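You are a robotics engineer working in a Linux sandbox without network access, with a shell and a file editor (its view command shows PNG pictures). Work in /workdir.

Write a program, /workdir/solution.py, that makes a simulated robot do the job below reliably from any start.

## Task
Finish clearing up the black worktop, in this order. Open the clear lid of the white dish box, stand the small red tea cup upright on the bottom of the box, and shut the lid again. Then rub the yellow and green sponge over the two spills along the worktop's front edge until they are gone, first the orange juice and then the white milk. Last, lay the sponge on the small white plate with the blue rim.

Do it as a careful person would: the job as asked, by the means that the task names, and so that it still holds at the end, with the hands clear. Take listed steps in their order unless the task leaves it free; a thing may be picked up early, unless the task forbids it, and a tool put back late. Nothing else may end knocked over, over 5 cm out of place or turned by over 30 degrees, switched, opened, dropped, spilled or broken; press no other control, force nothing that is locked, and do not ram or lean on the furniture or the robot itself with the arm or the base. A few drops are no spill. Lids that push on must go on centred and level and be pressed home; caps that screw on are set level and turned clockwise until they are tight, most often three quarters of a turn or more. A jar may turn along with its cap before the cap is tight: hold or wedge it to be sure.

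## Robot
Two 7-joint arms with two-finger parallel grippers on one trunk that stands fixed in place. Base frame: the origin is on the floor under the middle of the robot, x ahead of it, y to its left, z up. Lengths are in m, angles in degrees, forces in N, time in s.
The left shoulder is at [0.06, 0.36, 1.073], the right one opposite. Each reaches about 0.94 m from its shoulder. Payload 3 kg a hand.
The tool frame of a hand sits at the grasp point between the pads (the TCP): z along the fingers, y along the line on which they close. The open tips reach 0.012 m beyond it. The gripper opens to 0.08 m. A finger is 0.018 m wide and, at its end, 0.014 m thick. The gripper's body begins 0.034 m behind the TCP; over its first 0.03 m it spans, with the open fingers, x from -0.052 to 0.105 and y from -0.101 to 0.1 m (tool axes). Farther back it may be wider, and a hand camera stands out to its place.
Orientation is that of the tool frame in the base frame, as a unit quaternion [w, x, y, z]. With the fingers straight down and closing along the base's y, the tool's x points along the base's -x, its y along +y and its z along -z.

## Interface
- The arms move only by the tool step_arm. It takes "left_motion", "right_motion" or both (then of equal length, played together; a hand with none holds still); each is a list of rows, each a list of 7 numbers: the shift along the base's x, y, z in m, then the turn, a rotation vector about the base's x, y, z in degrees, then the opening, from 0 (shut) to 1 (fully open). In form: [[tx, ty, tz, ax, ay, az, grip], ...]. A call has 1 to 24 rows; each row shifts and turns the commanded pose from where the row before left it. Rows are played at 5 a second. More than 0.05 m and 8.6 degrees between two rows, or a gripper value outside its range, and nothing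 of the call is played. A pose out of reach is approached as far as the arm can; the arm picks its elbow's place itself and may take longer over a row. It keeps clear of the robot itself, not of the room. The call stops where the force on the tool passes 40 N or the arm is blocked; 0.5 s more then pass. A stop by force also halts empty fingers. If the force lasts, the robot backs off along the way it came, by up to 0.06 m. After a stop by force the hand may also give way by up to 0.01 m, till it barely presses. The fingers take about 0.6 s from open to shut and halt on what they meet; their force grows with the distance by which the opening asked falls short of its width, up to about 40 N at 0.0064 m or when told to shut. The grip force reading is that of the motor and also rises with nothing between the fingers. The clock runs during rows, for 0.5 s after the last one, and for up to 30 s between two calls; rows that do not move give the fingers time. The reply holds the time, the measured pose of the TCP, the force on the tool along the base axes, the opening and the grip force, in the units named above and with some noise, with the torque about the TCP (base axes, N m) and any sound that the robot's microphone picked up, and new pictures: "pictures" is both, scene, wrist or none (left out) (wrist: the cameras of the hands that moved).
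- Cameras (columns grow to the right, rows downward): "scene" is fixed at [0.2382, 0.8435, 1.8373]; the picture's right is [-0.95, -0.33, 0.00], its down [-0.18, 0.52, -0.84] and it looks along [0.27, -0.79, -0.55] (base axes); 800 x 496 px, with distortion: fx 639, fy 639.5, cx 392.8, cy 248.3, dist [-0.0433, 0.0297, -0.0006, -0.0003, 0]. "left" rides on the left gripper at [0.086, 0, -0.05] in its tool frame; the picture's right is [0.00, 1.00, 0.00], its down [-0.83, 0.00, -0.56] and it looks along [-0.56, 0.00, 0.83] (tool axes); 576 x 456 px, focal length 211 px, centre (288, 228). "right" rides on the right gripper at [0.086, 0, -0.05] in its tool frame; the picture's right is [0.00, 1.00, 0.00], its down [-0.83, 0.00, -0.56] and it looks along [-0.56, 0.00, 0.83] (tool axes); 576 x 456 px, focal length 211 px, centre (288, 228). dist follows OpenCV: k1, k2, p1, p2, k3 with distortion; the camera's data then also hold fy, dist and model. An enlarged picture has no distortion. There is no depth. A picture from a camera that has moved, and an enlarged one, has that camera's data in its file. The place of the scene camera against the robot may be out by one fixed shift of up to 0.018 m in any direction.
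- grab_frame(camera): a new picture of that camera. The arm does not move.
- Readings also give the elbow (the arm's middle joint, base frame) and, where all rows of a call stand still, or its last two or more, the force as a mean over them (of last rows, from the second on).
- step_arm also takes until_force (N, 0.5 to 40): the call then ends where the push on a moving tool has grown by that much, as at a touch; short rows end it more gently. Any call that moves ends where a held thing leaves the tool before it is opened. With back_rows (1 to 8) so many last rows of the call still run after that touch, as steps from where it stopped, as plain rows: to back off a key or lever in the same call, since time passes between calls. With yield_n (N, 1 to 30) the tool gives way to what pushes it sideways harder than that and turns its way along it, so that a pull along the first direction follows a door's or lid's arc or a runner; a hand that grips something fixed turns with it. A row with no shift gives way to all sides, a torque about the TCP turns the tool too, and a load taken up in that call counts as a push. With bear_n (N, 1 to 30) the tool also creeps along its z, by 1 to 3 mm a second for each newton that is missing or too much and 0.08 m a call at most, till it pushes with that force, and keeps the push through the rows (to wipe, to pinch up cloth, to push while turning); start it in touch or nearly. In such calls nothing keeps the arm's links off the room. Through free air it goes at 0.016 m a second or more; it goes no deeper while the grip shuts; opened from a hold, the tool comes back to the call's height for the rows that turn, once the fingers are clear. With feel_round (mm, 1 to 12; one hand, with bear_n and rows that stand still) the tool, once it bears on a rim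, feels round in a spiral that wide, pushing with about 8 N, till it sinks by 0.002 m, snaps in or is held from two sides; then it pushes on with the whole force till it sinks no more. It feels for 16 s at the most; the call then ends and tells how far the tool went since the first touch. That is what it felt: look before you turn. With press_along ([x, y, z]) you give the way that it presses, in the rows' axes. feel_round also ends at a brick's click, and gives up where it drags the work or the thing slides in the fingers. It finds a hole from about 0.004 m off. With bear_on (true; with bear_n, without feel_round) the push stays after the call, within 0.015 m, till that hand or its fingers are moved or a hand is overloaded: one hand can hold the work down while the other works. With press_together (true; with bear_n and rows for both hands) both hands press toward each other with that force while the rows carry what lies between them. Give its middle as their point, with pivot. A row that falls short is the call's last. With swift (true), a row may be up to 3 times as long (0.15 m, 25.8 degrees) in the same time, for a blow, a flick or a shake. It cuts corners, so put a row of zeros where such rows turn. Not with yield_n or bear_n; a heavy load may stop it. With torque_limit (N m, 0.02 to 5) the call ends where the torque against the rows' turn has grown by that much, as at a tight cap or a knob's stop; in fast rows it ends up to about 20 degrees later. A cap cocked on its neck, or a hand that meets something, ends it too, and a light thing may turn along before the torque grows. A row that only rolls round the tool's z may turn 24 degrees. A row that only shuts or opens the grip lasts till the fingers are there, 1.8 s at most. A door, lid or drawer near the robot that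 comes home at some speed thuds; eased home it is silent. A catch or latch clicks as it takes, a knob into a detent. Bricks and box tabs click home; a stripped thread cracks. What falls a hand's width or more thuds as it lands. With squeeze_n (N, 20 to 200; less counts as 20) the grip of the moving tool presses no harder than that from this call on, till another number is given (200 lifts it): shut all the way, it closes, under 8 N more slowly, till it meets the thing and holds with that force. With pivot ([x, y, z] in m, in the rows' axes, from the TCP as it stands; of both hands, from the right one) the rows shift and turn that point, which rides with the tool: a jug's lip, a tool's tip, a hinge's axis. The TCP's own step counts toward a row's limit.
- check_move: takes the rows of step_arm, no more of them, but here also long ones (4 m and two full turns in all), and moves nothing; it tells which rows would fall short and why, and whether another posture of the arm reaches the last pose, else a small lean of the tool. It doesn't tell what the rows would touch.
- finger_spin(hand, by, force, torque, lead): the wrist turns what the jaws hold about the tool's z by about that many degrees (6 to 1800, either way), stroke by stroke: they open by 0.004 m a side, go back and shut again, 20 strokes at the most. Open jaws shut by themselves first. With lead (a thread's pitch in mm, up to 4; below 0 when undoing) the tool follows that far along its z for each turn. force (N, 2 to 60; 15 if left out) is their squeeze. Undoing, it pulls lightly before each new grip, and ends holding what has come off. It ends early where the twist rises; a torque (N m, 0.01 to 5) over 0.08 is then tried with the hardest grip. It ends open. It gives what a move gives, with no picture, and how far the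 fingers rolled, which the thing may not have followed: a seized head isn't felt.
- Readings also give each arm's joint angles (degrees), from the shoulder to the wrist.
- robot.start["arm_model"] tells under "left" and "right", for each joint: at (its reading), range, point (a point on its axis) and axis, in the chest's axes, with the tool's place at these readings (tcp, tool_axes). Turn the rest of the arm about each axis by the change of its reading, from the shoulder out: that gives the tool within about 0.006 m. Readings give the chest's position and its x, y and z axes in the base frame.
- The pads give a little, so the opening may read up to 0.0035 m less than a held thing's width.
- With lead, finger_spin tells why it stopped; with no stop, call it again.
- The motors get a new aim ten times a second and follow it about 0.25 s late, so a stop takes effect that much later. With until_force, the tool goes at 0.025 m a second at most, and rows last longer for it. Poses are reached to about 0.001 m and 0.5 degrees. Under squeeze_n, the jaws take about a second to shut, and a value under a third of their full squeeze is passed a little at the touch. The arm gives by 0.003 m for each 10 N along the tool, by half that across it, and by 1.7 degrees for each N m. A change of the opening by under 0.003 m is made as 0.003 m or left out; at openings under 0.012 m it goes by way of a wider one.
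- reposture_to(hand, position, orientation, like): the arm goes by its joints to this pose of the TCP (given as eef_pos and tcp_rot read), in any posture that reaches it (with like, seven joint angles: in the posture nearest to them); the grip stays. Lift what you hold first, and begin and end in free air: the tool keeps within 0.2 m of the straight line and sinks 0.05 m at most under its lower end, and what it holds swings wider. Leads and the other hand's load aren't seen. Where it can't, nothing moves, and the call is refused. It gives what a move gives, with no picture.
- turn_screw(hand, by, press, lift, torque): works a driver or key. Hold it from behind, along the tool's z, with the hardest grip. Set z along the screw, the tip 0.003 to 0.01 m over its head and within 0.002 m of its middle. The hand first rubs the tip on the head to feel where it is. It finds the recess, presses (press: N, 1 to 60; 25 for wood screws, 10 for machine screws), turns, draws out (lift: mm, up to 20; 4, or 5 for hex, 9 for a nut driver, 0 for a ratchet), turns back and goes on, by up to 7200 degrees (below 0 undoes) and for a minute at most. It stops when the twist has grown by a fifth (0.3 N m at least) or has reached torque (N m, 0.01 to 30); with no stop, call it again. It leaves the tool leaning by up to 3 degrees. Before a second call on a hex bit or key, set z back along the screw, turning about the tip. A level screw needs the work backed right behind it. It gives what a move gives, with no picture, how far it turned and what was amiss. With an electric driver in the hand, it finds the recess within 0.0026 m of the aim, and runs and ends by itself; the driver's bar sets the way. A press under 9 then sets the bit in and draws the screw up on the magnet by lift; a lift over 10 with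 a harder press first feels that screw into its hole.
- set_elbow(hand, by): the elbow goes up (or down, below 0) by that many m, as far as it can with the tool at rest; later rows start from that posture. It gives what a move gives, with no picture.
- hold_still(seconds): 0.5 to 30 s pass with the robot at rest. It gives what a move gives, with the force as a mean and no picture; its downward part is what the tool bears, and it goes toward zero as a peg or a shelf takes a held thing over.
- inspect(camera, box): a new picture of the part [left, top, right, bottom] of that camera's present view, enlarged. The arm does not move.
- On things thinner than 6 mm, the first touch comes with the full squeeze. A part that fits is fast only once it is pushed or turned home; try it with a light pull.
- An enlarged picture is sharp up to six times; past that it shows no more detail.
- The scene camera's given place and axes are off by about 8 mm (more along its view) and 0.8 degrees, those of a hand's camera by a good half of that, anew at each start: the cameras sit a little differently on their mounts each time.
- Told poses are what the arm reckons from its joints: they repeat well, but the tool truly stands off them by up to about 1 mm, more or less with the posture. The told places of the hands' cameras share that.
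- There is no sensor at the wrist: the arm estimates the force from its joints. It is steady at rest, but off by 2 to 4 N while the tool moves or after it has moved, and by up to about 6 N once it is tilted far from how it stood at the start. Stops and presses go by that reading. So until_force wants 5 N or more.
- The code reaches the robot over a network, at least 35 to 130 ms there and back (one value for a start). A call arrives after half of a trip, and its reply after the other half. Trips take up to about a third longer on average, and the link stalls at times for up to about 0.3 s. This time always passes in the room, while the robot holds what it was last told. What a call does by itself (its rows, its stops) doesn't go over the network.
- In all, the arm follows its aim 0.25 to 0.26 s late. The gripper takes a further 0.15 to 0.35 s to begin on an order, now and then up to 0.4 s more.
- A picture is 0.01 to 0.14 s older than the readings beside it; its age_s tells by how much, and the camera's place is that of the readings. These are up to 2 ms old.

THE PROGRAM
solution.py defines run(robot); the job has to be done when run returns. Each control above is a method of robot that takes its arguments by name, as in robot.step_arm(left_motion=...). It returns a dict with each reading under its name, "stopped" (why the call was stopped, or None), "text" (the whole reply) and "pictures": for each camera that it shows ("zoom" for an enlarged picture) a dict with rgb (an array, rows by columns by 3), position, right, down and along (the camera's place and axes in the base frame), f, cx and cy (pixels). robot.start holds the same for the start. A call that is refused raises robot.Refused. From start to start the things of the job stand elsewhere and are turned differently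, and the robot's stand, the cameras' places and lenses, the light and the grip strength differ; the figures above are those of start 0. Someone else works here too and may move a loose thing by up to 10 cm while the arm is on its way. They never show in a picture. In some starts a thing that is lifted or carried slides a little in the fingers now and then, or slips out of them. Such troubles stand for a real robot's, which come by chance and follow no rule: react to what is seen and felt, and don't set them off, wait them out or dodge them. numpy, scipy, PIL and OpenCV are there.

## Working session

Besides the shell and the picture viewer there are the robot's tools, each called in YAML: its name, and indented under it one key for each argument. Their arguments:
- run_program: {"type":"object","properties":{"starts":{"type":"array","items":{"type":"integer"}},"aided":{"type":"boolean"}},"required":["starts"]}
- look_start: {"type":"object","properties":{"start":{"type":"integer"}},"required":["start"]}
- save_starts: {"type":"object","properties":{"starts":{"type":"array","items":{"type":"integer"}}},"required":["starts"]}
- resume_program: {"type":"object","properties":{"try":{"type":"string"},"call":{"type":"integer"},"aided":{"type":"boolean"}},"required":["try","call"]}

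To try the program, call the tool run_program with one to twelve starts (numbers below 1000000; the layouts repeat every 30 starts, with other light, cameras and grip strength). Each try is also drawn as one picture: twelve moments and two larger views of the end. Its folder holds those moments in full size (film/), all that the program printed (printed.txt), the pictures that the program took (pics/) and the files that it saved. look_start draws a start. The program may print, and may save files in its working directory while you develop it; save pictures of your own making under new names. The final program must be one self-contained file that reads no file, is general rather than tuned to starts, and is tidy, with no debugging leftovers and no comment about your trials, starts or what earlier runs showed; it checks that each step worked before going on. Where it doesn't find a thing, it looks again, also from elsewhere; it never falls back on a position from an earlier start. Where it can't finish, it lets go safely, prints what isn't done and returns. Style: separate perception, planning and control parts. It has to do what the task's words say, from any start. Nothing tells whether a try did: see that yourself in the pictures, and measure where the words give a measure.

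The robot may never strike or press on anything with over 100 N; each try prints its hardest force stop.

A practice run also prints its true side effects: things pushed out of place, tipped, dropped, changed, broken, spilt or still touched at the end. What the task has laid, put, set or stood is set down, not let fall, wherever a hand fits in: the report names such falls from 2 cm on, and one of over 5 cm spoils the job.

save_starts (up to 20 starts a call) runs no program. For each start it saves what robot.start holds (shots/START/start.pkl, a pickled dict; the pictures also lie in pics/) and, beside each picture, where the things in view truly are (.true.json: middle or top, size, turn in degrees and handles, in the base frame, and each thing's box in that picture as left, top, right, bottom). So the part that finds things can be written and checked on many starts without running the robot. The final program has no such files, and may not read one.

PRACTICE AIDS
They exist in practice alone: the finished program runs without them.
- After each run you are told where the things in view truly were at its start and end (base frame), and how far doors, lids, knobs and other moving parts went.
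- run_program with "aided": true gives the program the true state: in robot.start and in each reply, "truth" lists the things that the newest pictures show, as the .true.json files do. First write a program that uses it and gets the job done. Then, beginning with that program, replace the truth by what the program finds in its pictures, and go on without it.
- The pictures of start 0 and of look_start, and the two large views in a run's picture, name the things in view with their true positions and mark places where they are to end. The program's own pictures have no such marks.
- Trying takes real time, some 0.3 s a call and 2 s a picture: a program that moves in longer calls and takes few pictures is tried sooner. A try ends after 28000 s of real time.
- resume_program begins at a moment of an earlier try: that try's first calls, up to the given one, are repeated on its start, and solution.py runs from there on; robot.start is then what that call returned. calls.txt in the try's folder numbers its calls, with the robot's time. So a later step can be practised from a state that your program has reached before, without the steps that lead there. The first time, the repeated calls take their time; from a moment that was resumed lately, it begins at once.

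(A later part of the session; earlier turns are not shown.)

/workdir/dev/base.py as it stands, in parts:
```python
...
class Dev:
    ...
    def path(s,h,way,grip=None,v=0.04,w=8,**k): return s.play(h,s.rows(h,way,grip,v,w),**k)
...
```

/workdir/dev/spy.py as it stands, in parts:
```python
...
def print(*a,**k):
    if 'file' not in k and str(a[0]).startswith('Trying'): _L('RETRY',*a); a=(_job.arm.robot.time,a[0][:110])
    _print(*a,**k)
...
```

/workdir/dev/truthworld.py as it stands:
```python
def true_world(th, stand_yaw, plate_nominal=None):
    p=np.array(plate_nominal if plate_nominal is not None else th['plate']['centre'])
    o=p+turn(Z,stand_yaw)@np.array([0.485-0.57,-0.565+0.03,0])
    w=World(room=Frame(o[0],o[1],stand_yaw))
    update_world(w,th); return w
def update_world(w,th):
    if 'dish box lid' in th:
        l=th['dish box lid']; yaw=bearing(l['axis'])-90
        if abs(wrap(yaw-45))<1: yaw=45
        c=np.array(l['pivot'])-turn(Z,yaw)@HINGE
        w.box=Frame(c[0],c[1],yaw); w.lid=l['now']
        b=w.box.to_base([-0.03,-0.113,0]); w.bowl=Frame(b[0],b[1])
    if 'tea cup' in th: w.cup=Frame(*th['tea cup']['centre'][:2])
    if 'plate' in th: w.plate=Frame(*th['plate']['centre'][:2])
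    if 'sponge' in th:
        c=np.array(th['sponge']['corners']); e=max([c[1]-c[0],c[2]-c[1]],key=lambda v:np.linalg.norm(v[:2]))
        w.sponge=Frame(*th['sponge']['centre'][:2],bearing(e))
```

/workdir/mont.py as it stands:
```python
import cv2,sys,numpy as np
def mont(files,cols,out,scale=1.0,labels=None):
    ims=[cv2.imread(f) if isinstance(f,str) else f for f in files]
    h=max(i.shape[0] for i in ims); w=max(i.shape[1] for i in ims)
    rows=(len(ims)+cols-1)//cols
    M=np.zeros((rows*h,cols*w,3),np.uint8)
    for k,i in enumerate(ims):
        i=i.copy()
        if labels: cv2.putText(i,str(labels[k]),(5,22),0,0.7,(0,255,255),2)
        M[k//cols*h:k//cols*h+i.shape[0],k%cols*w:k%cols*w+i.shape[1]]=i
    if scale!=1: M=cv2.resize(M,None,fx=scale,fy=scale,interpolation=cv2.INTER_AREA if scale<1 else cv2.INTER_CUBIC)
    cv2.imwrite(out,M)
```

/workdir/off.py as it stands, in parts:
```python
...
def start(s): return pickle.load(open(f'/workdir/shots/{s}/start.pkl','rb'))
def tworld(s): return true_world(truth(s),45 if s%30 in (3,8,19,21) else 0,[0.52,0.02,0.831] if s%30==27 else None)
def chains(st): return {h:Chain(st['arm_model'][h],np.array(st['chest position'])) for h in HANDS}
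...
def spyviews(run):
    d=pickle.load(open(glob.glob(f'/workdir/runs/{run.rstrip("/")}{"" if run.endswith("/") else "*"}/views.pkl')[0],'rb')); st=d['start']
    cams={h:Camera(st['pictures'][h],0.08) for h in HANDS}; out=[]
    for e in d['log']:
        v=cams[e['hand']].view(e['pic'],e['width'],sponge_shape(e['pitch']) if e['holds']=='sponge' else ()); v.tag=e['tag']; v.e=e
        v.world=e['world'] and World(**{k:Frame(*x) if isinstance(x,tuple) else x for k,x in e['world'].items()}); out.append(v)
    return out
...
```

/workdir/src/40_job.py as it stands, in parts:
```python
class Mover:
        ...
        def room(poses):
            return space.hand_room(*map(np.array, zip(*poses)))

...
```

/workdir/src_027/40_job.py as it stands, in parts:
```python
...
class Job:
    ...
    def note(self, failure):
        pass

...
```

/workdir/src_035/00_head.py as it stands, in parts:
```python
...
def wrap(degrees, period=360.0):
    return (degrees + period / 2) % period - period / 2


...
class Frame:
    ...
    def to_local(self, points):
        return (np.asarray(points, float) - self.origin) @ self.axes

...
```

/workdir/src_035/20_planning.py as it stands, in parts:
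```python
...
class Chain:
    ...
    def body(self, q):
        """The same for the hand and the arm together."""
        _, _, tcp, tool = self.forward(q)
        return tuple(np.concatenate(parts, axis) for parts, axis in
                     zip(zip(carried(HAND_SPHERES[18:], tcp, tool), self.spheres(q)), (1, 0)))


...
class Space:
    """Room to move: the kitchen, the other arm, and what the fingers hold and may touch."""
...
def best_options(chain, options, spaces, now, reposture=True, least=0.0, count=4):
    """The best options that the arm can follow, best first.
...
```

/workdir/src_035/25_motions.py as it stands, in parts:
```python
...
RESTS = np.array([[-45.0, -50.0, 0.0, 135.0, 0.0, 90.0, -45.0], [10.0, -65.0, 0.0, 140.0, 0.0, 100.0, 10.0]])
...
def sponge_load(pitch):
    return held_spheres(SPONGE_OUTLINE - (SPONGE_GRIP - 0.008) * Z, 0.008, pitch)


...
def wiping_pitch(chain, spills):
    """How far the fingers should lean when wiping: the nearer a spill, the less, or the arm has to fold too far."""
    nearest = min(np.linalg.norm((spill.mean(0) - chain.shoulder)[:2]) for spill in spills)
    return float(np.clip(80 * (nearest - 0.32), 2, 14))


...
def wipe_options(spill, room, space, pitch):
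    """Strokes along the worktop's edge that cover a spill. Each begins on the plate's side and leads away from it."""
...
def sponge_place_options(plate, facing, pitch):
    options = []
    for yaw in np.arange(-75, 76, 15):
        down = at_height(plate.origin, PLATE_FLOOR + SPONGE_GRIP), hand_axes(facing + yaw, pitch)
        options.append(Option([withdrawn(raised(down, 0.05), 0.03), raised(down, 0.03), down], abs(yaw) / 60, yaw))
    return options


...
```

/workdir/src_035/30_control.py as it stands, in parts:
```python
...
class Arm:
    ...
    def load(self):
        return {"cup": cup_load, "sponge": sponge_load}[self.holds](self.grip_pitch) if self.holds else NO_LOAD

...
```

```bash
cd /workdir && cat > t35.py <<'E'
from off import *
for s in (21,19,3,8,22,0,1):
    st=start(s); ch=chains(st); w=tworld(s); w.sponge=None; w.cup=None
    h='left' if s in (3,8,19,21) else 'right'; o='right' if h=='left' else 'left'
    oth=ch[o].body(RESTS[1]); oth=(oth[0][0],oth[1])
    print(s,h,'plate dist',np.linalg.norm((w.plate.origin-ch[h].shoulder)[:2]).round(3))
    for pitch in (-2,2,6,8,10,12,14,16,18):
        sp=Space(w,oth,0.075,("plate","worktop"),sponge_load(pitch))
        opts=sponge_place_options(w.plate,w.room.yaw,pitch)
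        b=best_options(ch[h],opts,[sp]*3,RESTS[0],count=100)
        print('  ',pitch,len(b),sorted({o.note for o in b}), b and (round(b[0].cost,2),b[0].final.round(),round(b[0].clearance,3)))
E
python3 t35.py; for f in runs/036_start231/pics/1{16,21,27,29,74}_left.json; do python3 - $f <<'E'
import sys,json,numpy as np
sys.path.insert(0,'/workdir')
p=json.load(open(sys.argv[1])); print(sys.argv[1][-14:],p['position'],p['along'])
E
done
```

```text
21 left plate dist 0.334
   -2 63 [np.int64(-75), np.int64(-60), np.int64(-45), np.int64(-30), np.int64(-15), np.int64(0), np.int64(15), np.int64(60), np.int64(75)] (1.63, array([-55.,  -8.,  50., 166.,  21.,  22.,  20.]), 0.026)
   2 61 [np.int64(-75), np.int64(-60), np.int64(-45), np.int64(-30), np.int64(-15), np.int64(0), np.int64(15), np.int64(60), np.int64(75)] (2.39, array([-54.,  -9.,  51., 168.,  20.,  17.,  22.]), 0.028)
   6 6 [np.int64(-75), np.int64(0), np.int64(15), np.int64(75)] (2.6, array([-82., -31.,  89., 163.,  53.,  34.,  77.]), 0.015)
   8 5 [np.int64(-75), np.int64(15), np.int64(75)] (2.93, array([ 32.,  -8., -50., 168., -46.,  16.,  87.]), 0.018)
   10 2 [np.int64(15), np.int64(75)] (3.05, array([ 31.,  -8., -49., 168., -52.,  16.,  92.]), 0.02)
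   12 2 [np.int64(15), np.int64(75)] (3.27, array([ 29.,  -8., -47., 167., -58.,  16.,  98.]), 0.017)
   14 1 [np.int64(30)] (5.74, array([-76., -23.,  87., 169.,  38.,  14.,  49.]), 0.002)
   16 0 [] []
   18 0 [] []
19 left plate dist 0.334
   -2 63 [np.int64(-75), np.int64(-60), np.int64(-45), np.int64(-30), np.int64(-15), np.int64(0), np.int64(15), np.int64(60), np.int64(75)] (1.63, array([-55.,  -9.,  50., 166.,  21.,  22.,  20.]), 0.026)
   2 61 [np.int64(-75), np.int64(-60), np.int64(-45), np.int64(-30), np.int64(-15), np.int64(0), np.int64(15), np.int64(60), np.int64(75)] (2.39, array([-54.,  -9.,  51., 168.,  21.,  17.,  22.]), 0.028)
   6 6 [np.int64(-75), np.int64(0), np.int64(15), np.int64(75)] (2.6, array([-82., -31.,  89., 163.,  53.,  34.,  77.]), 0.015)
   8 5 [np.int64(-75), np.int64(15), np.int64(75)] (2.92, array([ 32.,  -8., -50., 168., -46.,  17.,  87.]), 0.018)
   10 2 [np.int64(15), np.int64(75)] (3.04, array([ 31.,  -8., -49., 168., -52.,  16.,  92.]), 0.02)
   12 2 [np.int64(15), np.int64(75)] (3.26, array([ 29.,  -8., -47., 167., -58.,  16.,  98.]), 0.018)
   14 1 [np.int64(30)] (5.74, array([-76., -23.,  87., 169.,  38.,  14.,  49.]), 0.002)
   16 0 [] []
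   18 0 [] []
3 left plate dist 0.334
   -2 63 [np.int64(-75), np.int64(-60), np.int64(-45), np.int64(-30), np.int64(-15), np.int64(0), np.int64(15), np.int64(60), np.int64(75)] (1.63, array([-55.,  -9.,  50., 166.,  21.,  22.,  20.]), 0.026)
   2 61 [np.int64(-75), np.int64(-60), np.int64(-45), np.int64(-30), np.int64(-15), np.int64(0), np.int64(15), np.int64(60), np.int64(75)] (2.39, array([-54.,  -9.,  51., 168.,  21.,  17.,  22.]), 0.028)
   6 6 [np.int64(-75), np.int64(0), np.int64(15), np.int64(75)] (2.6, array([-82., -31.,  89., 163.,  53.,  34.,  77.]), 0.015)
   8 5 [np.int64(-75), np.int64(15), np.int64(75)] (2.92, array([ 32.,  -8., -50., 168., -46.,  16.,  87.]), 0.018)
   10 2 [np.int64(15), np.int64(75)] (3.05, array([ 31.,  -8., -49., 168., -52.,  16.,  92.]), 0.02)
   12 2 [np.int64(15), np.int64(75)] (3.26, array([ 29.,  -8., -47., 167., -58.,  16.,  98.]), 0.018)
   14 1 [np.int64(30)] (5.75, array([-76., -23.,  87., 169.,  38.,  14.,  49.]), 0.002)
   16 0 [] []
   18 0 [] []
8 left plate dist 0.334
   -2 63 [np.int64(-75), np.int64(-60), np.int64(-45), np.int64(-30), np.int64(-15), np.int64(0), np.int64(15), np.int64(60), np.int64(75)] (1.63, array([-55.,  -8.,  50., 166.,  21.,  22.,  20.]), 0.026)
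   2 61 [np.int64(-75), np.int64(-60), np.int64(-45), np.int64(-30), np.int64(-15), np.int64(0), np.int64(15), np.int64(60), np.int64(75)] (2.4, array([-54.,  -9.,  51., 168.,  20.,  17.,  22.]), 0.028)
   6 6 [np.int64(-75), np.int64(0), np.int64(15), np.int64(75)] (2.6, array([-82., -31.,  89., 163.,  53.,  34.,  77.]), 0.015)
   8 5 [np.int64(-75), np.int64(15), np.int64(75)] (2.93, array([ 32.,  -8., -50., 168., -46.,  16.,  87.]), 0.018)
   10 2 [np.int64(15), np.int64(75)] (3.05, array([ 31.,  -8., -49., 168., -52.,  16.,  92.]), 0.02)
   12 2 [np.int64(15), np.int64(75)] (3.27, array([ 29.,  -8., -47., 167., -58.,  16.,  98.]), 0.017)
   14 1 [np.int64(30)] (5.75, array([-76., -23.,  87., 169.,  38.,  14.,  49.]), 0.002)
   16 0 [] []
   18 0 [] []
22 right plate dist 0.524
   -2 64 [np.int64(-75), np.int64(-60), np.int64(-45), np.int64(-30), np.int64(-15), np.int64(0), np.int64(15), np.int64(60), np.int64(75)] (0.8, array([ 15.,  21.,  30., 131., -16.,  33.,  57.]), 0.027)
   2 60 [np.int64(-75), np.int64(-60), np.int64(-45), np.int64(-30), np.int64(-15), np.int64(0), np.int64(15), np.int64(60), np.int64(75)] (0.81, array([ 47.,  17.,  -0., 134.,  -3.,  28.,  49.]), 0.028)
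   6 56 [np.int64(-75), np.int64(-60), np.int64(-45), np.int64(-30), np.int64(-15), np.int64(0), np.int64(15), np.int64(75)] (0.84, array([ 18.,  19.,  27., 134., -29.,  27.,  69.]), 0.028)
   8 54 [np.int64(-75), np.int64(-60), np.int64(-45), np.int64(-30), np.int64(-15), np.int64(0), np.int64(15), np.int64(75)] (0.85, array([ 19.,  19.,  26., 135., -33.,  26.,  73.]), 0.028)
   10 59 [np.int64(-75), np.int64(-60), np.int64(-45), np.int64(-30), np.int64(-15), np.int64(0), np.int64(15), np.int64(75)] (0.87, array([ 19.,  19.,  26., 135., -37.,  25.,  77.]), 0.028)
   12 58 [np.int64(-75), np.int64(-60), np.int64(-45), np.int64(-30), np.int64(-15), np.int64(0), np.int64(15), np.int64(75)] (0.9, array([ 20.,  19.,  25., 135., -42.,  24.,  81.]), 0.028)
   14 58 [np.int64(-75), np.int64(-60), np.int64(-45), np.int64(-30), np.int64(-15), np.int64(0), np.int64(15), np.int64(30)] (0.9, array([-51., -67., 103., 132.,  80.,  52.,   2.]), 0.028)
   16 56 [np.int64(-75), np.int64(-60), np.int64(-45), np.int64(-30), np.int64(-15), np.int64(0), np.int64(15), np.int64(30)] (0.92, array([-49., -70., 103., 132.,  83.,  52.,   2.]), 0.028)
   18 53 [np.int64(-75), np.int64(-60), np.int64(-45), np.int64(-30), np.int64(-15), np.int64(0), np.int64(15), np.int64(30)] (0.93, array([-48., -73., 102., 133.,  85.,  52.,   2.]), 0.028)
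0 right plate dist 0.607
   -2 74 [np.int64(-75), np.int64(-60), np.int64(-45), np.int64(-30), np.int64(-15), np.int64(0), np.int64(15), np.int64(60), np.int64(75)] (0.76, array([ 33.,  29.,   0., 113.,   2.,  40.,  31.]), 0.027)
   2 74 [np.int64(-75), np.int64(-60), np.int64(-45), np.int64(-30), np.int64(-15), np.int64(0), np.int64(15), np.int64(60), np.int64(75)] (0.77, array([ 33.,  28.,  -0., 116.,  -2.,  35.,  35.]), 0.028)
   6 64 [np.int64(-75), np.int64(-60), np.int64(-45), np.int64(-30), np.int64(-15), np.int64(0), np.int64(15), np.int64(75)] (0.79, array([ 34.,  27.,  -1., 119.,  -6.,  30.,  38.]), 0.028)
   8 61 [np.int64(-75), np.int64(-60), np.int64(-45), np.int64(-30), np.int64(-15), np.int64(0), np.int64(15), np.int64(75)] (0.8, array([ 34.,  26.,  -1., 120.,  -9.,  27.,  41.]), 0.028)
   10 55 [np.int64(-75), np.int64(-60), np.int64(-45), np.int64(-30), np.int64(-15), np.int64(0), np.int64(15), np.int64(75)] (0.81, array([ 35.,  26.,  -1., 121., -12.,  25.,  43.]), 0.028)
   12 54 [np.int64(-75), np.int64(-60), np.int64(-45), np.int64(-30), np.int64(-15), np.int64(0), np.int64(15), np.int64(75)] (0.83, array([ 35.,  26.,  -2., 122., -15.,  23.,  47.]), 0.028)
   14 57 [np.int64(-75), np.int64(-60), np.int64(-45), np.int64(-30), np.int64(-15), np.int64(0), np.int64(15), np.int64(30)] (0.85, array([ 35.,  26.,  -3., 123., -19.,  21.,  50.]), 0.028)
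   16 58 [np.int64(-75), np.int64(-60), np.int64(-45), np.int64(-30), np.int64(-15), np.int64(0), np.int64(15), np.int64(30)] (0.87, array([ 36.,  26.,  -3., 123., -23.,  19.,  54.]), 0.028)
   18 61 [np.int64(-75), np.int64(-60), np.int64(-45), np.int64(-30), np.int64(-15), np.int64(0), np.int64(15), np.int64(30)] (0.89, array([ 36.,  26.,  -4., 124., -28.,  17.,  58.]), 0.028)
1 right plate dist 0.559
   -2 72 [np.int64(-75), np.int64(-60), np.int64(-45), np.int64(-30), np.int64(-15), np.int64(0), np.int64(15), np.int64(60), np.int64(75)] (0.79, array([ 43.,  22.,   0., 124.,   2.,  35.,  41.]), 0.027)
   2 71 [np.int64(-75), np.int64(-60), np.int64(-45), np.int64(-30), np.int64(-15), np.int64(0), np.int64(15), np.int64(60), np.int64(75)] (0.81, array([ 43.,  21.,  -0., 127.,  -3.,  31.,  45.]), 0.028)
   6 55 [np.int64(-75), np.int64(-60), np.int64(-45), np.int64(-30), np.int64(-15), np.int64(0), np.int64(15), np.int64(75)] (0.83, array([ 44.,  21.,  -1., 128.,  -9.,  26.,  51.]), 0.028)
   8 62 [np.int64(-75), np.int64(-60), np.int64(-45), np.int64(-30), np.int64(-15), np.int64(0), np.int64(15), np.int64(75)] (0.85, array([ 44.,  21.,  -1., 129., -12.,  25.,  54.]), 0.028)
   10 63 [np.int64(-75), np.int64(-60), np.int64(-45), np.int64(-30), np.int64(-15), np.int64(0), np.int64(15), np.int64(75)] (0.86, array([ 44.,  21.,  -1., 130., -17.,  23.,  58.]), 0.028)
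   12 60 [np.int64(-75), np.int64(-60), np.int64(-45), np.int64(-30), np.int64(-15), np.int64(0), np.int64(15), np.int64(75)] (0.88, array([ 44.,  20.,  -2., 131., -21.,  21.,  62.]), 0.028)
   14 61 [np.int64(-75), np.int64(-60), np.int64(-45), np.int64(-30), np.int64(-15), np.int64(0), np.int64(15), np.int64(30)] (0.9, array([ 44.,  20.,  -2., 131., -26.,  20.,  67.]), 0.028)
   16 59 [np.int64(-75), np.int64(-60), np.int64(-45), np.int64(-30), np.int64(-15), np.int64(0), np.int64(15), np.int64(30)] (0.92, array([ 44.,  20.,  -2., 131., -32.,  19.,  72.]), 0.028)
   18 54 [np.int64(-75), np.int64(-60), np.int64(-45), np.int64(-30), np.int64(-15), np.int64(0), np.int64(15), np.int64(30)] (0.94, array([ 44.,  20.,  -2., 132., -38.,  18.,  77.]), 0.028)
/116_left.json [0.4887, 0.6449, 0.9703] [0.2721, -0.639, -0.7195]
/121_left.json [0.4962, 0.6619, 0.9516] [0.0906, -0.6903, -0.7178]
/127_left.json [0.4061, 0.5594, 0.9512] [0.727, 0.0794, -0.6819]
/129_left.json [0.4105, 0.5604, 0.9047] [0.7274, 0.0792, -0.6816]
/174_left.json [0.4127, 0.2313, 1.0142] [0.5722, 0.5753, -0.5844]
```

```bash
cd /workdir && ls runs/036_start227/pics/*.png | sed 's/.*\///' | tr '\n' ' '; grep -n hold_still runs/036_start227/calls.txt; cat mont.py; python3 - <<'E'
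import glob,cv2,numpy as np
fs=sorted(glob.glob('/workdir/runs/036_start227/pics/*.png'))[-20:]
ims=[]
for f in fs:
    im=cv2.imread(f); im=(255*(im/255.)**0.7).astype(np.uint8); im=cv2.resize(im,(384,304),interpolation=cv2.INTER_AREA); cv2.putText(im,f.split('/')[-1],(4,14),0,0.5,(0,255,255),1); ims.append(im)
cv2.imwrite('/workdir/v/a.png',np.vstack([np.hstack(ims[i:i+5]) for i in range(0,20,5)]))
E
```

```text
000_left.png 000_right.png 000_scene.png 006_right.png 013_right.png 027_right.png 032_right.png 037_right.png 040_right.png 042_right.png 045_right.png 061_right.png 066_right.png 073_right.png 085_right.png 098_right.png 102_right.png 106_right.png 115_right.png 120_right.png 133_left.png 139_left.png 150_right.png 152_right.png 158_right.png 160_right.png 173_right.png 175_right.png 177_right.png 179_right.png 191_right.png 193_right.png 203_right.png 205_right.png 214_right.png 216_right.png 225_right.png 227_right.png 230_right.png 232_right.png 241_right.png 243_right.png 246_right.png 248_right.png 257_right.png 258_right.png 140:140 254.8 s hold_still
155:155 299.3 s hold_still
165:165 330.7 s hold_still
175:175 363.1 s hold_still
185:185 395.4 s hold_still
190:190 401.6 s hold_still
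200:200 434.1 s hold_still
import cv2,sys,numpy as np
def mont(files,cols,out,scale=1.0,labels=None):
    ims=[cv2.imread(f) if isinstance(f,str) else f for f in files]
    h=max(i.shape[0] for i in ims); w=max(i.shape[1] for i in ims)
    rows=(len(ims)+cols-1)//cols
    M=np.zeros((rows*h,cols*w,3),np.uint8)
    for k,i in enumerate(ims):
        i=i.copy()
        if labels: cv2.putText(i,str(labels[k]),(5,22),0,0.7,(0,255,255),2)
        M[k//cols*h:k//cols*h+i.shape[0],k%cols*w:k%cols*w+i.shape[1]]=i
    if scale!=1: M=cv2.resize(M,None,fx=scale,fy=scale,interpolation=cv2.INTER_AREA if scale<1 else cv2.INTER_CUBIC)
    cv2.imwrite(out,M)
```

View /workdir/v/a.png

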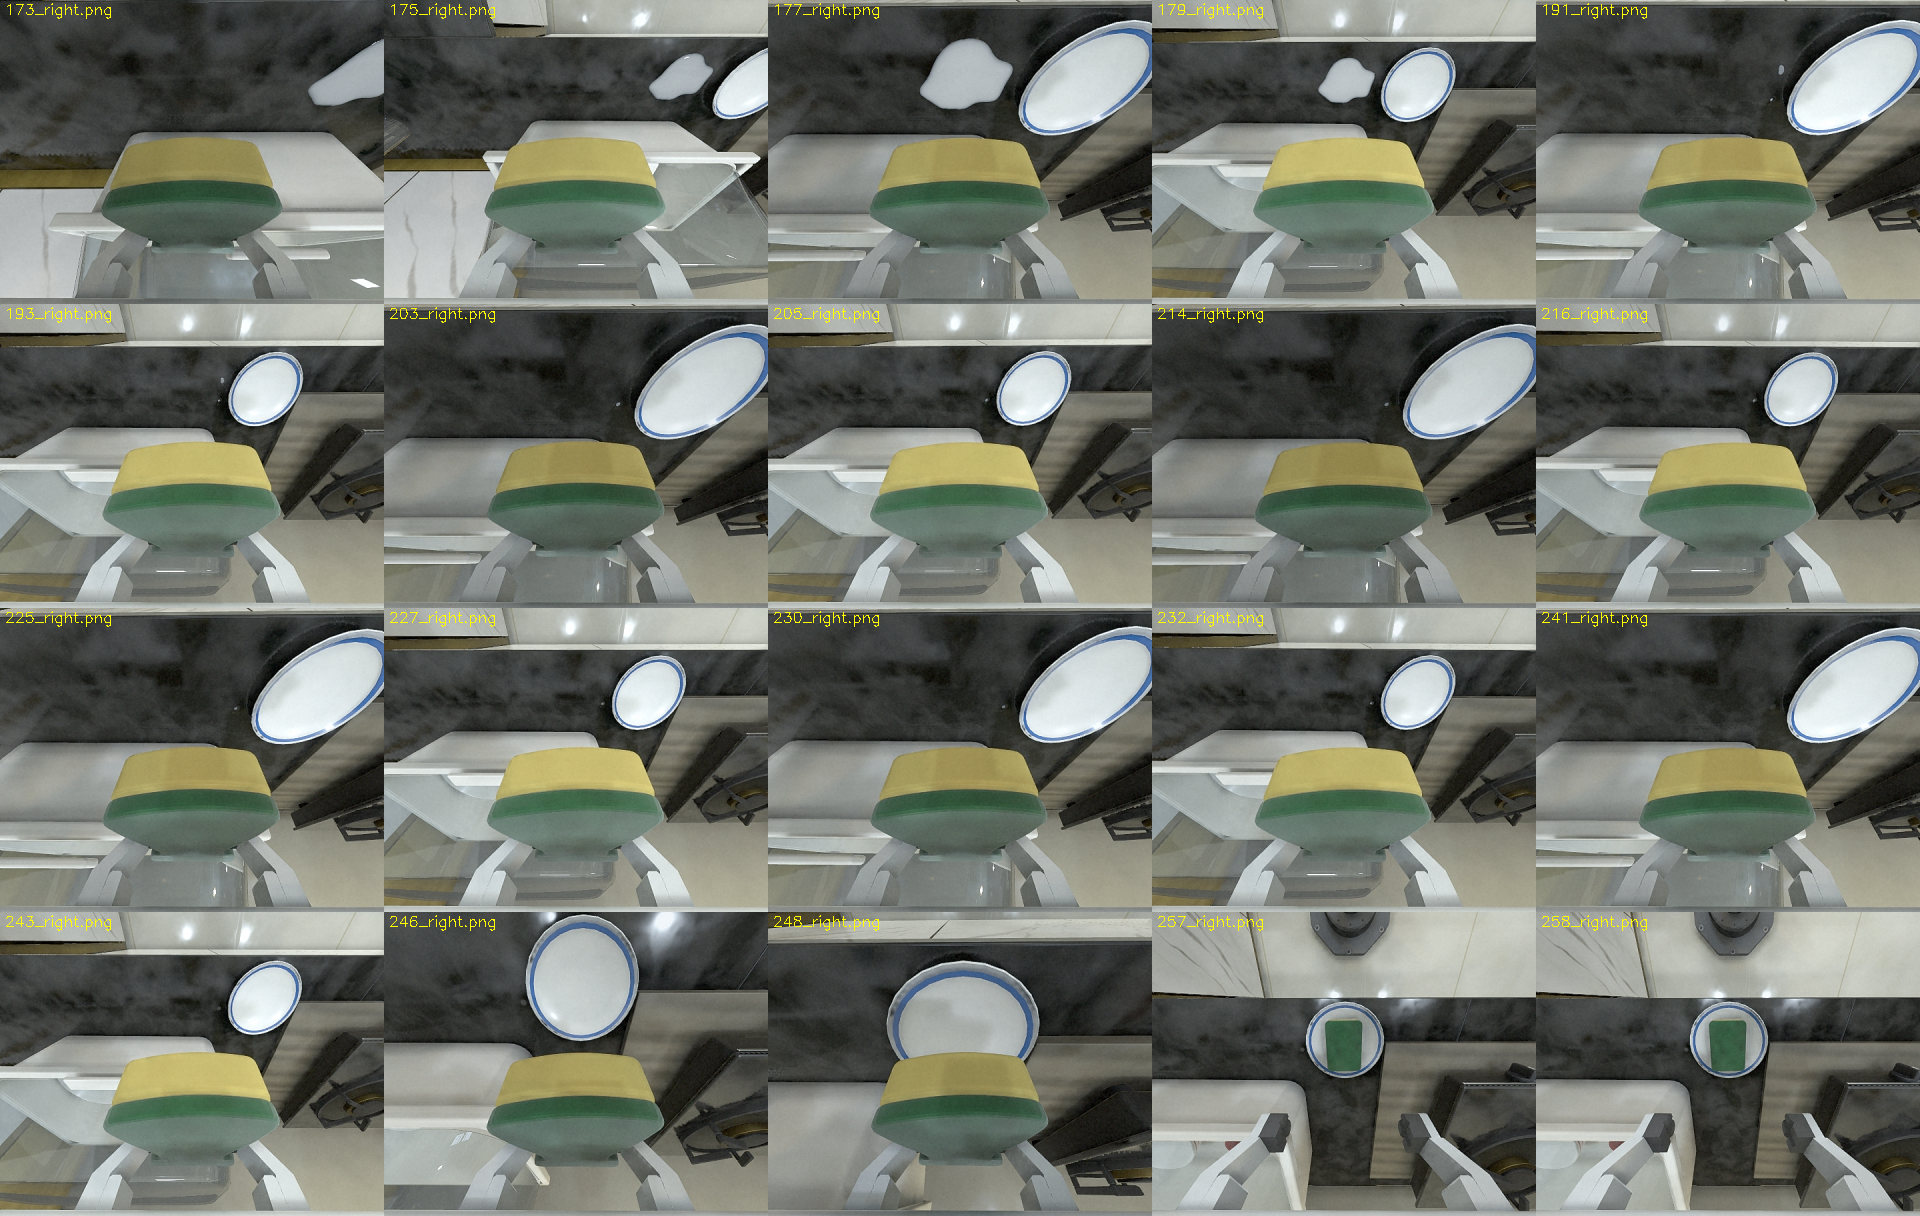

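```bash
cd /workdir && cat fake.py; cat dev/truthworld.py; ls dev; ls shots | sort -n | tr '\n' ' '; cat t34.py
```

```text
from off import *
import sys,io,contextlib
class Fake:
    class Refused(Exception): pass
    def __init__(s,n):
        s.start=start(n); s.ch=chains(s.start); s.q={h:np.array(s.start[h+'_joint angles'],float) for h in HANDS}; s.w={h:0.08 for h in HANDS}; s.t=0
        s.cmd={h:s.ch[h].pose(s.q[h]) for h in HANDS}; s.start.update(s.reply()); s.worst=0
    def reply(s):
        r={'stopped':None,'time':s.t}
        for h in HANDS:
            p,R=s.ch[h].pose(s.q[h])
            r.update({h+'_eef_pos':p,h+'_tcp_rot':np.roll(Rotation.from_matrix(R).as_quat(),1),h+'_joint angles':s.q[h].copy(),h+'_force':np.zeros(3),h+'_gripper_width':s.w[h],h+'_gripper_force':8})
        return r
    def step_arm(s,until_force=None,**k):
        for h in HANDS:
            rows=k.get(h+'_motion',[])
            if until_force: rows=rows[:len(rows)//2]
            for r in rows:
                p,R=s.cmd[h]; s.cmd[h]=p+r[:3],Rotation.from_rotvec(np.radians(r[3:6])).as_matrix()@R; s.w[h]=r[6]*0.08; s.t+=0.2
                if k.get('squeeze_n'): s.w[h]=0.052
                elif getattr(s,'cup',0) and r[6]==0: s.w[h]=0.052
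                s.q[h]=s.ch[h].approach(s.q[h][None],s.cmd[h][0],s.cmd[h][1][None],3)[0][0]
        if k.get('squeeze_n'): s.cup=1
        if rows and rows[-1][6]>0.9: s.cup=0
        s.t+=0.5; r=s.reply()
        if until_force: r['stopped']='the force on the tool changed by as much as was asked'
        return r
    def reposture_to(s,hand,position,orientation,like):
        s.t+=1+np.abs(s.q[hand]-like).max()/40; s.q[hand]=np.array(like); s.cmd[hand]=s.ch[hand].pose(s.q[hand]); return s.reply()
    def grab_frame(s,camera): return {'pictures':s.start['pictures']}
    def hold_still(s,seconds): s.t+=seconds; return s.reply()
class Dry(Job):
    def first_look(s):
        s.world=w=tworld(s.n)
        K=lambda x,y: w.room.to_base([x-0.485,y+0.565,TOP])
        disc=[(x,y) for x in np.arange(-0.05,0.051,0.005) for y in np.arange(-0.05,0.051,0.005) if x*x+y*y<0.052**2]
        w.spills={'orange juice':np.array([K(0.55+x,-0.40+y) for x,y in disc]),'white milk':np.array([K(0.55+x,-0.18+y) for x,y in disc])}
    def see(s,tag,view): s.tag=tag; s.robot.cup=getattr(s.robot,'cup',0) and tag!='cup down'
if __name__=='__main__':
    for n in map(int,sys.argv[1:]):
        j=Dry(Fake(n)); j.n=n; t=time.time(); buf=io.StringIO()
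        try:
            with contextlib.redirect_stdout(buf): j.run()
            res='ok'
        except Failure as e: res=f'FAIL after {j.tag}: {e}'
        print(n,res,'sim',round(j.robot.t),'cpu',round(time.time()-t),[l[:150] for l in buf.getvalue().replace('np.float64','').split('\n') if l.startswith(('slide','wipe'))],flush=True)
def true_world(th, stand_yaw, plate_nominal=None):
    p=np.array(plate_nominal if plate_nominal is not None else th['plate']['centre'])
    o=p+turn(Z,stand_yaw)@np.array([0.485-0.57,-0.565+0.03,0])
    w=World(room=Frame(o[0],o[1],stand_yaw))
    update_world(w,th); return w
def update_world(w,th):
    if 'dish box lid' in th:
        l=th['dish box lid']; yaw=bearing(l['axis'])-90
        if abs(wrap(yaw-45))<1: yaw=45
        c=np.array(l['pivot'])-turn(Z,yaw)@HINGE
        w.box=Frame(c[0],c[1],yaw); w.lid=l['now']
        b=w.box.to_base([-0.03,-0.113,0]); w.bowl=Frame(b[0],b[1])
    if 'tea cup' in th: w.cup=Frame(*th['tea cup']['centre'][:2])
    if 'plate' in th: w.plate=Frame(*th['plate']['centre'][:2])
    if 'sponge' in th:
        c=np.array(th['sponge']['corners']); e=max([c[1]-c[0],c[2]-c[1]],key=lambda v:np.linalg.norm(v[:2]))
        w.sponge=Frame(*th['sponge']['centre'][:2],bearing(e))
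__pycache__
aid.py
base.py
collect.py
dropcup.py
dropsponge.py
e1.py
e2.py
e3.py
e4.py
e5.py
e6.py
e7.py
elbow.pkl
fit.py
hand.pkl
hv.py
kin0.py
probe.py
spy.py
truthworld.py
0 1 2 3 4 5 6 7 8 9 10 11 12 13 14 15 16 17 18 19 20 21 22 23 24 25 26 27 28 29 from off import *
import sys
st=start(9); C=chains(st); w=tworld(9); print(w.room,w.room.to_local(w.box.origin),w.box.yaw)
oth={h:tuple(a[0] if a.ndim==3 else a for a in C['left' if h=='right' else 'right'].body(RESTS[0])) for h in HANDS}
def lid_opts(box,a,b,facing):
    off=wrap(facing-box.yaw); 
    yaws=sorted({0,np.sign(off)*14,np.sign(off)*30,np.sign(off)*45})
    styles=itertools.product(itertools.product((-45,-25,0,25,45),yaws,(42,52,66)),itertools.product([0],np.sign(off)*np.array([0,25,45]),(56,68)))
    return [Option(lid_poses(box,a,b,s),abs(s[0][0])/30+abs(s[0][1])/40+abs(s[1][1])/60+max(0,55-s[0][2])/25,s) for s in styles]
for psi,(x,y) in itertools.product(map(int,sys.argv[1:]),[(0.32,0.29),(0.32,0.35),(0.27,0.33)]):
    box=Frame(*w.room.to_base([x,y,0])[:2],psi); ww=replace(w,box=box,bowl=None,cup=None,sponge=None); line=f'{psi} {x} {y} over {lid_overhang(ww):.3f}'
    for h in HANDS:
        ch=C[h]; res=[]
        for a,b in ((0,76),(76,8),(8,0)):
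            angles=[a]+[s[0] for s in lid_stages(a,b)]+[b]
            sp=[Space(replace(ww,lid=g),oth[h],0.0,('lid','rim')) for g in angles]
            o=best_options(ch,lid_opts(box,a,b,bearing(box.origin-ch.shoulder)),sp,RESTS[0],least=-0.003)
            res.append((round(o[0].cost,1),tuple(int(k) for k in np.ravel(o[0].note))) if o else None)
        bowl=Frame(*box.to_base([-0.03,-0.113,0])[:2])
        sp=[Space(replace(ww,lid=76,bowl=bowl),oth[h],0.08,('worktop',),cup_load(15))]*2
        opts=cup_place_options(box,bowl,15)
        opts+=[replace(o,poses=[(p,turn(Z,-np.sign(psi)*90)@a) for p,a in o.poses]) for o in opts]
        o=best_options(ch,opts,sp,RESTS[0])
        line+=f'\n    {h} {res} cup {round(o[0].cost,1) if o else None}'
    print(line,flush=True)
```

```bash
cd /workdir && cat > t36.py <<'E'
from off import *
for s in range(30):
    w=tworld(s); L=lambda f: w.room.to_local(f.origin)[:2].round(3)
    print(s,'room',np.round([w.room.x,w.room.y,w.room.yaw],3),'box',L(w.box),round(wrap(w.box.yaw-w.room.yaw)),'cup',L(w.cup),'sponge',L(w.sponge),round(wrap(w.sponge.yaw-w.room.yaw,180)),'plate',L(w.plate))
E
python3 t36.py
```

```text
0 room [ 0.485 -0.565  0.   ] box [0.305 0.23 ] 0 cup [0.072 0.26 ] sponge [0.331 0.566] 1 plate [0.085 0.535]
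1 room [ 0.385 -0.515  0.   ] box [0.305 0.23 ] 0 cup [0.033 0.271] sponge [0.302 0.524] 87 plate [0.085 0.535]
2 room [ 0.385 -0.565  0.   ] box [0.305 0.23 ] 0 cup [0.077 0.259] sponge [0.276 0.514] -6 plate [0.085 0.535]
3 room [ 0.707 -0.021 45.   ] box [0.305 0.23 ] 0 cup [0.051 0.258] sponge [0.311 0.538] 72 plate [0.085 0.535]
4 room [ 0.385 -0.515  0.   ] box [0.305 0.23 ] 0 cup [0.064 0.275] sponge [0.363 0.542] -27 plate [0.085 0.535]
5 room [ 0.435 -0.565  0.   ] box [0.305 0.23 ] 0 cup [0.091 0.269] sponge [0.277 0.548] 63 plate [0.085 0.535]
6 room [ 0.385 -0.515  0.   ] box [0.305 0.23 ] 0 cup [0.064 0.275] sponge [0.207 0.558] -90 plate [0.085 0.535]
7 room [ 0.385 -0.565  0.   ] box [0.305 0.23 ] 0 cup [0.064 0.275] sponge [0.263 0.564] 25 plate [0.085 0.535]
8 room [ 0.707 -0.021 45.   ] box [0.305 0.23 ] 0 cup [0.083 0.291] sponge [0.244 0.561] -37 plate [0.085 0.535]
9 room [ 0.385 -0.515  0.   ] box [0.343 0.23 ] 177 cup [0.077 0.268] sponge [0.255 0.56 ] 1 plate [0.085 0.535]
10 room [ 0.485 -0.565  0.   ] box [0.305 0.23 ] 0 cup [0.03  0.285] sponge [0.282 0.532] -45 plate [0.085 0.535]
11 room [ 0.485 -0.515  0.   ] box [0.305 0.23 ] 0 cup [0.096 0.266] sponge [0.284 0.556] -69 plate [0.085 0.535]
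12 room [ 0.435 -0.515  0.   ] box [0.305 0.23 ] 0 cup [0.064 0.275] sponge [0.391 0.53 ] 34 plate [0.085 0.535]
13 room [ 0.335 -0.515  0.   ] box [0.305 0.23 ] 0 cup [0.079 0.264] sponge [0.264 0.555] 11 plate [0.085 0.535]
14 room [ 0.385 -0.515  0.   ] box [0.305 0.23 ] 0 cup [0.064 0.275] sponge [0.374 0.555] 1 plate [0.085 0.535]
15 room [ 0.435 -0.515  0.   ] box [0.305 0.23 ] 0 cup [0.089 0.267] sponge [0.392 0.528] 24 plate [0.085 0.535]
16 room [ 0.385 -0.515  0.   ] box [0.305 0.23 ] 0 cup [0.036 0.271] sponge [0.298 0.529] 21 plate [0.085 0.535]
17 room [ 0.485 -0.565  0.   ] box [0.305 0.23 ] 0 cup [0.064 0.275] sponge [0.38  0.539] 72 plate [0.085 0.535]
18 room [ 0.385 -0.515  0.   ] box [0.305 0.23 ] 0 cup [0.042 0.282] sponge [0.27  0.544] 6 plate [0.085 0.535]
19 room [ 0.707 -0.021 45.   ] box [0.305 0.23 ] 0 cup [0.045 0.282] sponge [0.233 0.556] 67 plate [0.085 0.535]
20 room [ 0.435 -0.515  0.   ] box [0.305 0.23 ] 0 cup [0.04  0.038] sponge [0.24  0.568] 12 plate [0.085 0.535]
21 room [ 0.707 -0.021 45.   ] box [0.305 0.23 ] 0 cup [0.036 0.044] sponge [0.281 0.536] -25 plate [0.085 0.535]
22 room [ 0.335 -0.515  0.   ] box [0.305 0.23 ] 0 cup [0.064 0.052] sponge [0.331 0.559] -45 plate [0.085 0.535]
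23 room [ 0.435 -0.565  0.   ] box [0.305 0.23 ] 0 cup [0.083 0.287] sponge [0.362 0.533] -41 plate [0.085 0.535]
24 room [ 0.435 -0.515  0.   ] box [0.305 0.23 ] 0 cup [0.033 0.268] sponge [0.312 0.558] 71 plate [0.085 0.535]
25 room [ 0.435 -0.515  0.   ] box [0.434 0.257] -1 cup [0.064 0.275] sponge [0.214 0.554] -90 plate [0.085 0.535]
26 room [ 0.385 -0.515  0.   ] box [0.305 0.23 ] 0 cup [0.064 0.275] sponge [0.39  0.563] 5 plate [0.085 0.535]
27 room [ 0.435 -0.515  0.   ] box [0.305 0.23 ] 0 cup [0.08  0.274] sponge [0.328 0.557] -80 plate [0.068 0.553]
28 room [ 0.435 -0.515  0.   ] box [0.305 0.23 ] 0 cup [0.044 0.056] sponge [0.356 0.551] -87 plate [0.085 0.535]
29 room [ 0.435 -0.515  0.   ] box [0.305 0.23 ] 0 cup [0.064 0.275] sponge [0.301 0.545] 60 plate [0.085 0.535]
```

```bash
cd /workdir && ls runs | tail -40 | tr '\n' ' '; cat > t37.py <<'E'
from off import *
import sys
for run in sys.argv[1:]:
    V=spyviews(run); v=V[-1]; w=v.world; n=int(run.split('start')[1].rstrip('/')); ch=chains(start(n%30))
    h='left' if n%30 in (3,8,19,21) else 'right'; o='right' if h=='left' else 'left'
    oth=ch[o].body(RESTS[1]); oth=(oth[0][0],oth[1]); w.sponge=None
    print(run,'pitch',wiping_pitch(ch[h],w.spills.values()),[np.linalg.norm((s.mean(0)-ch[h].shoulder)[:2]).round(3) for s in w.spills.values()],[(w.room.to_local(s).min(0)[:2],w.room.to_local(s).max(0)[:2]) for s in w.spills.values()])
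    for pitch in (2,6,10,14,18):
        sp=Space(w,oth,0.04,('worktop',),sponge_load(pitch)); line=f'  {pitch}'
        for name,s in w.spills.items():
            b=best_options(ch[h],wipe_options(s,w.room,sp,pitch),[sp]*16,RESTS[0])
            line+=f'  {name} '+(f'{b[0].note[0]} missed {b[0].note[1]:.3f} cost {b[0].cost:.1f}' if b else 'none')
        print(line)
E
python3 t37.py $(ls -d runs/03[245]_start* | sed 's/runs.//' | awk -F start '{m=$2%30; if(m==3||m==8||m==19||m==21||m==13) print $0"/"}' | head -5)
```

```text
032_start164 032_start165 032_start166 032_start168 032_start169 032_start172 032_start175 032_start177 032_start179 033_start9 034_start180 034_start181 034_start182 034_start184 034_start185 034_start186 034_start187 034_start188 034_start190 034_start191 034_start192 034_start197 035_start200 035_start201 035_start203 035_start204 035_start206 035_start208 036_start224 036_start225 036_start226 036_start227 036_start228 036_start229 036_start231 036_start232 036_start234 036_start235 036_start236 036_start237 032_start153/ pitch 9.025163231885811 [np.float64(0.626), np.float64(0.433)] [(array([0.028, 0.103]), array([0.12 , 0.211])), (array([0.024, 0.317]), array([0.116, 0.443]))]
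  2  orange juice 0 missed 0.000 cost 3.2  white milk 0 missed 0.000 cost 3.4
  6  orange juice 0 missed 0.000 cost 1.5  white milk 0 missed 0.000 cost 3.5
  10  orange juice 0 missed 0.000 cost 1.1  white milk 0 missed 0.000 cost 3.6
  14  orange juice 0 missed 0.000 cost 1.0  white milk 0 missed 0.000 cost 3.8
  18  orange juice 0 missed 0.000 cost 1.1  white milk 0 missed 0.000 cost 3.8
032_start163/ pitch 2.2839340315352397 [np.float64(0.349), np.float64(0.414)] [(array([0.028, 0.106]), array([0.122, 0.21 ])), (array([0.026, 0.32 ]), array([0.116, 0.444]))]
  2  orange juice 0 missed 0.000 cost 5.3  white milk 0 missed 0.000 cost 3.5
  6  orange juice -15 missed 0.000 cost 4.4  white milk 0 missed 0.000 cost 3.5
  10  orange juice -15 missed 0.000 cost 4.7  white milk 0 missed 0.000 cost 3.6
  14  orange juice -30 missed 0.000 cost 4.5  white milk 0 missed 0.000 cost 3.7
  18  orange juice -45 missed 0.009 cost 6.7  white milk 0 missed 0.000 cost 3.8
032_start169/ pitch 8.793666600077664 [np.float64(0.625), np.float64(0.43)] [(array([0.028, 0.102]), array([0.122, 0.21 ])), (array([0.024, 0.318]), array([0.116, 0.444]))]
  2  orange juice 0 missed 0.000 cost 3.3  white milk 0 missed 0.000 cost 3.2
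  6  orange juice 0 missed 0.000 cost 1.8  white milk 0 missed 0.000 cost 3.5
  10  orange juice 0 missed 0.000 cost 1.2  white milk 0 missed 0.000 cost 3.6
  14  orange juice 0 missed 0.000 cost 1.1  white milk 0 missed 0.000 cost 3.8
  18  orange juice 0 missed 0.000 cost 1.2  white milk 0 missed 0.000 cost 3.9
034_start188/ pitch 8.845499627953606 [np.float64(0.623), np.float64(0.431)] [(array([0.028, 0.106]), array([0.116, 0.208])), (array([0.024, 0.318]), array([0.116, 0.444]))]
  2  orange juice 0 missed 0.000 cost 2.5  white milk 0 missed 0.000 cost 3.3
  6  orange juice 0 missed 0.000 cost 1.4  white milk 0 missed 0.000 cost 3.4
  10  orange juice 0 missed 0.000 cost 0.9  white milk 0 missed 0.000 cost 3.5
  14  orange juice 0 missed 0.000 cost 1.0  white milk 0 missed 0.000 cost 3.6
  18  orange juice 0 missed 0.000 cost 1.1  white milk 0 missed 0.000 cost 3.8
035_start201/ pitch 8.947896077043694 [np.float64(0.624), np.float64(0.432)] [(array([0.028, 0.109]), array([0.122, 0.213])), (array([0.026, 0.321]), array([0.116, 0.445]))]
  2  orange juice 0 missed 0.000 cost 2.9  white milk 0 missed 0.000 cost 3.3
  6  orange juice 0 missed 0.000 cost 1.4  white milk 0 missed 0.000 cost 3.4
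  10  orange juice 0 missed 0.000 cost 1.0  white milk 0 missed 0.000 cost 3.5
  14  orange juice 0 missed 0.000 cost 1.0  white milk 0 missed 0.000 cost 3.7
  18  orange juice 0 missed 0.000 cost 1.1  white milk 0 missed 0.000 cost 3.8
```

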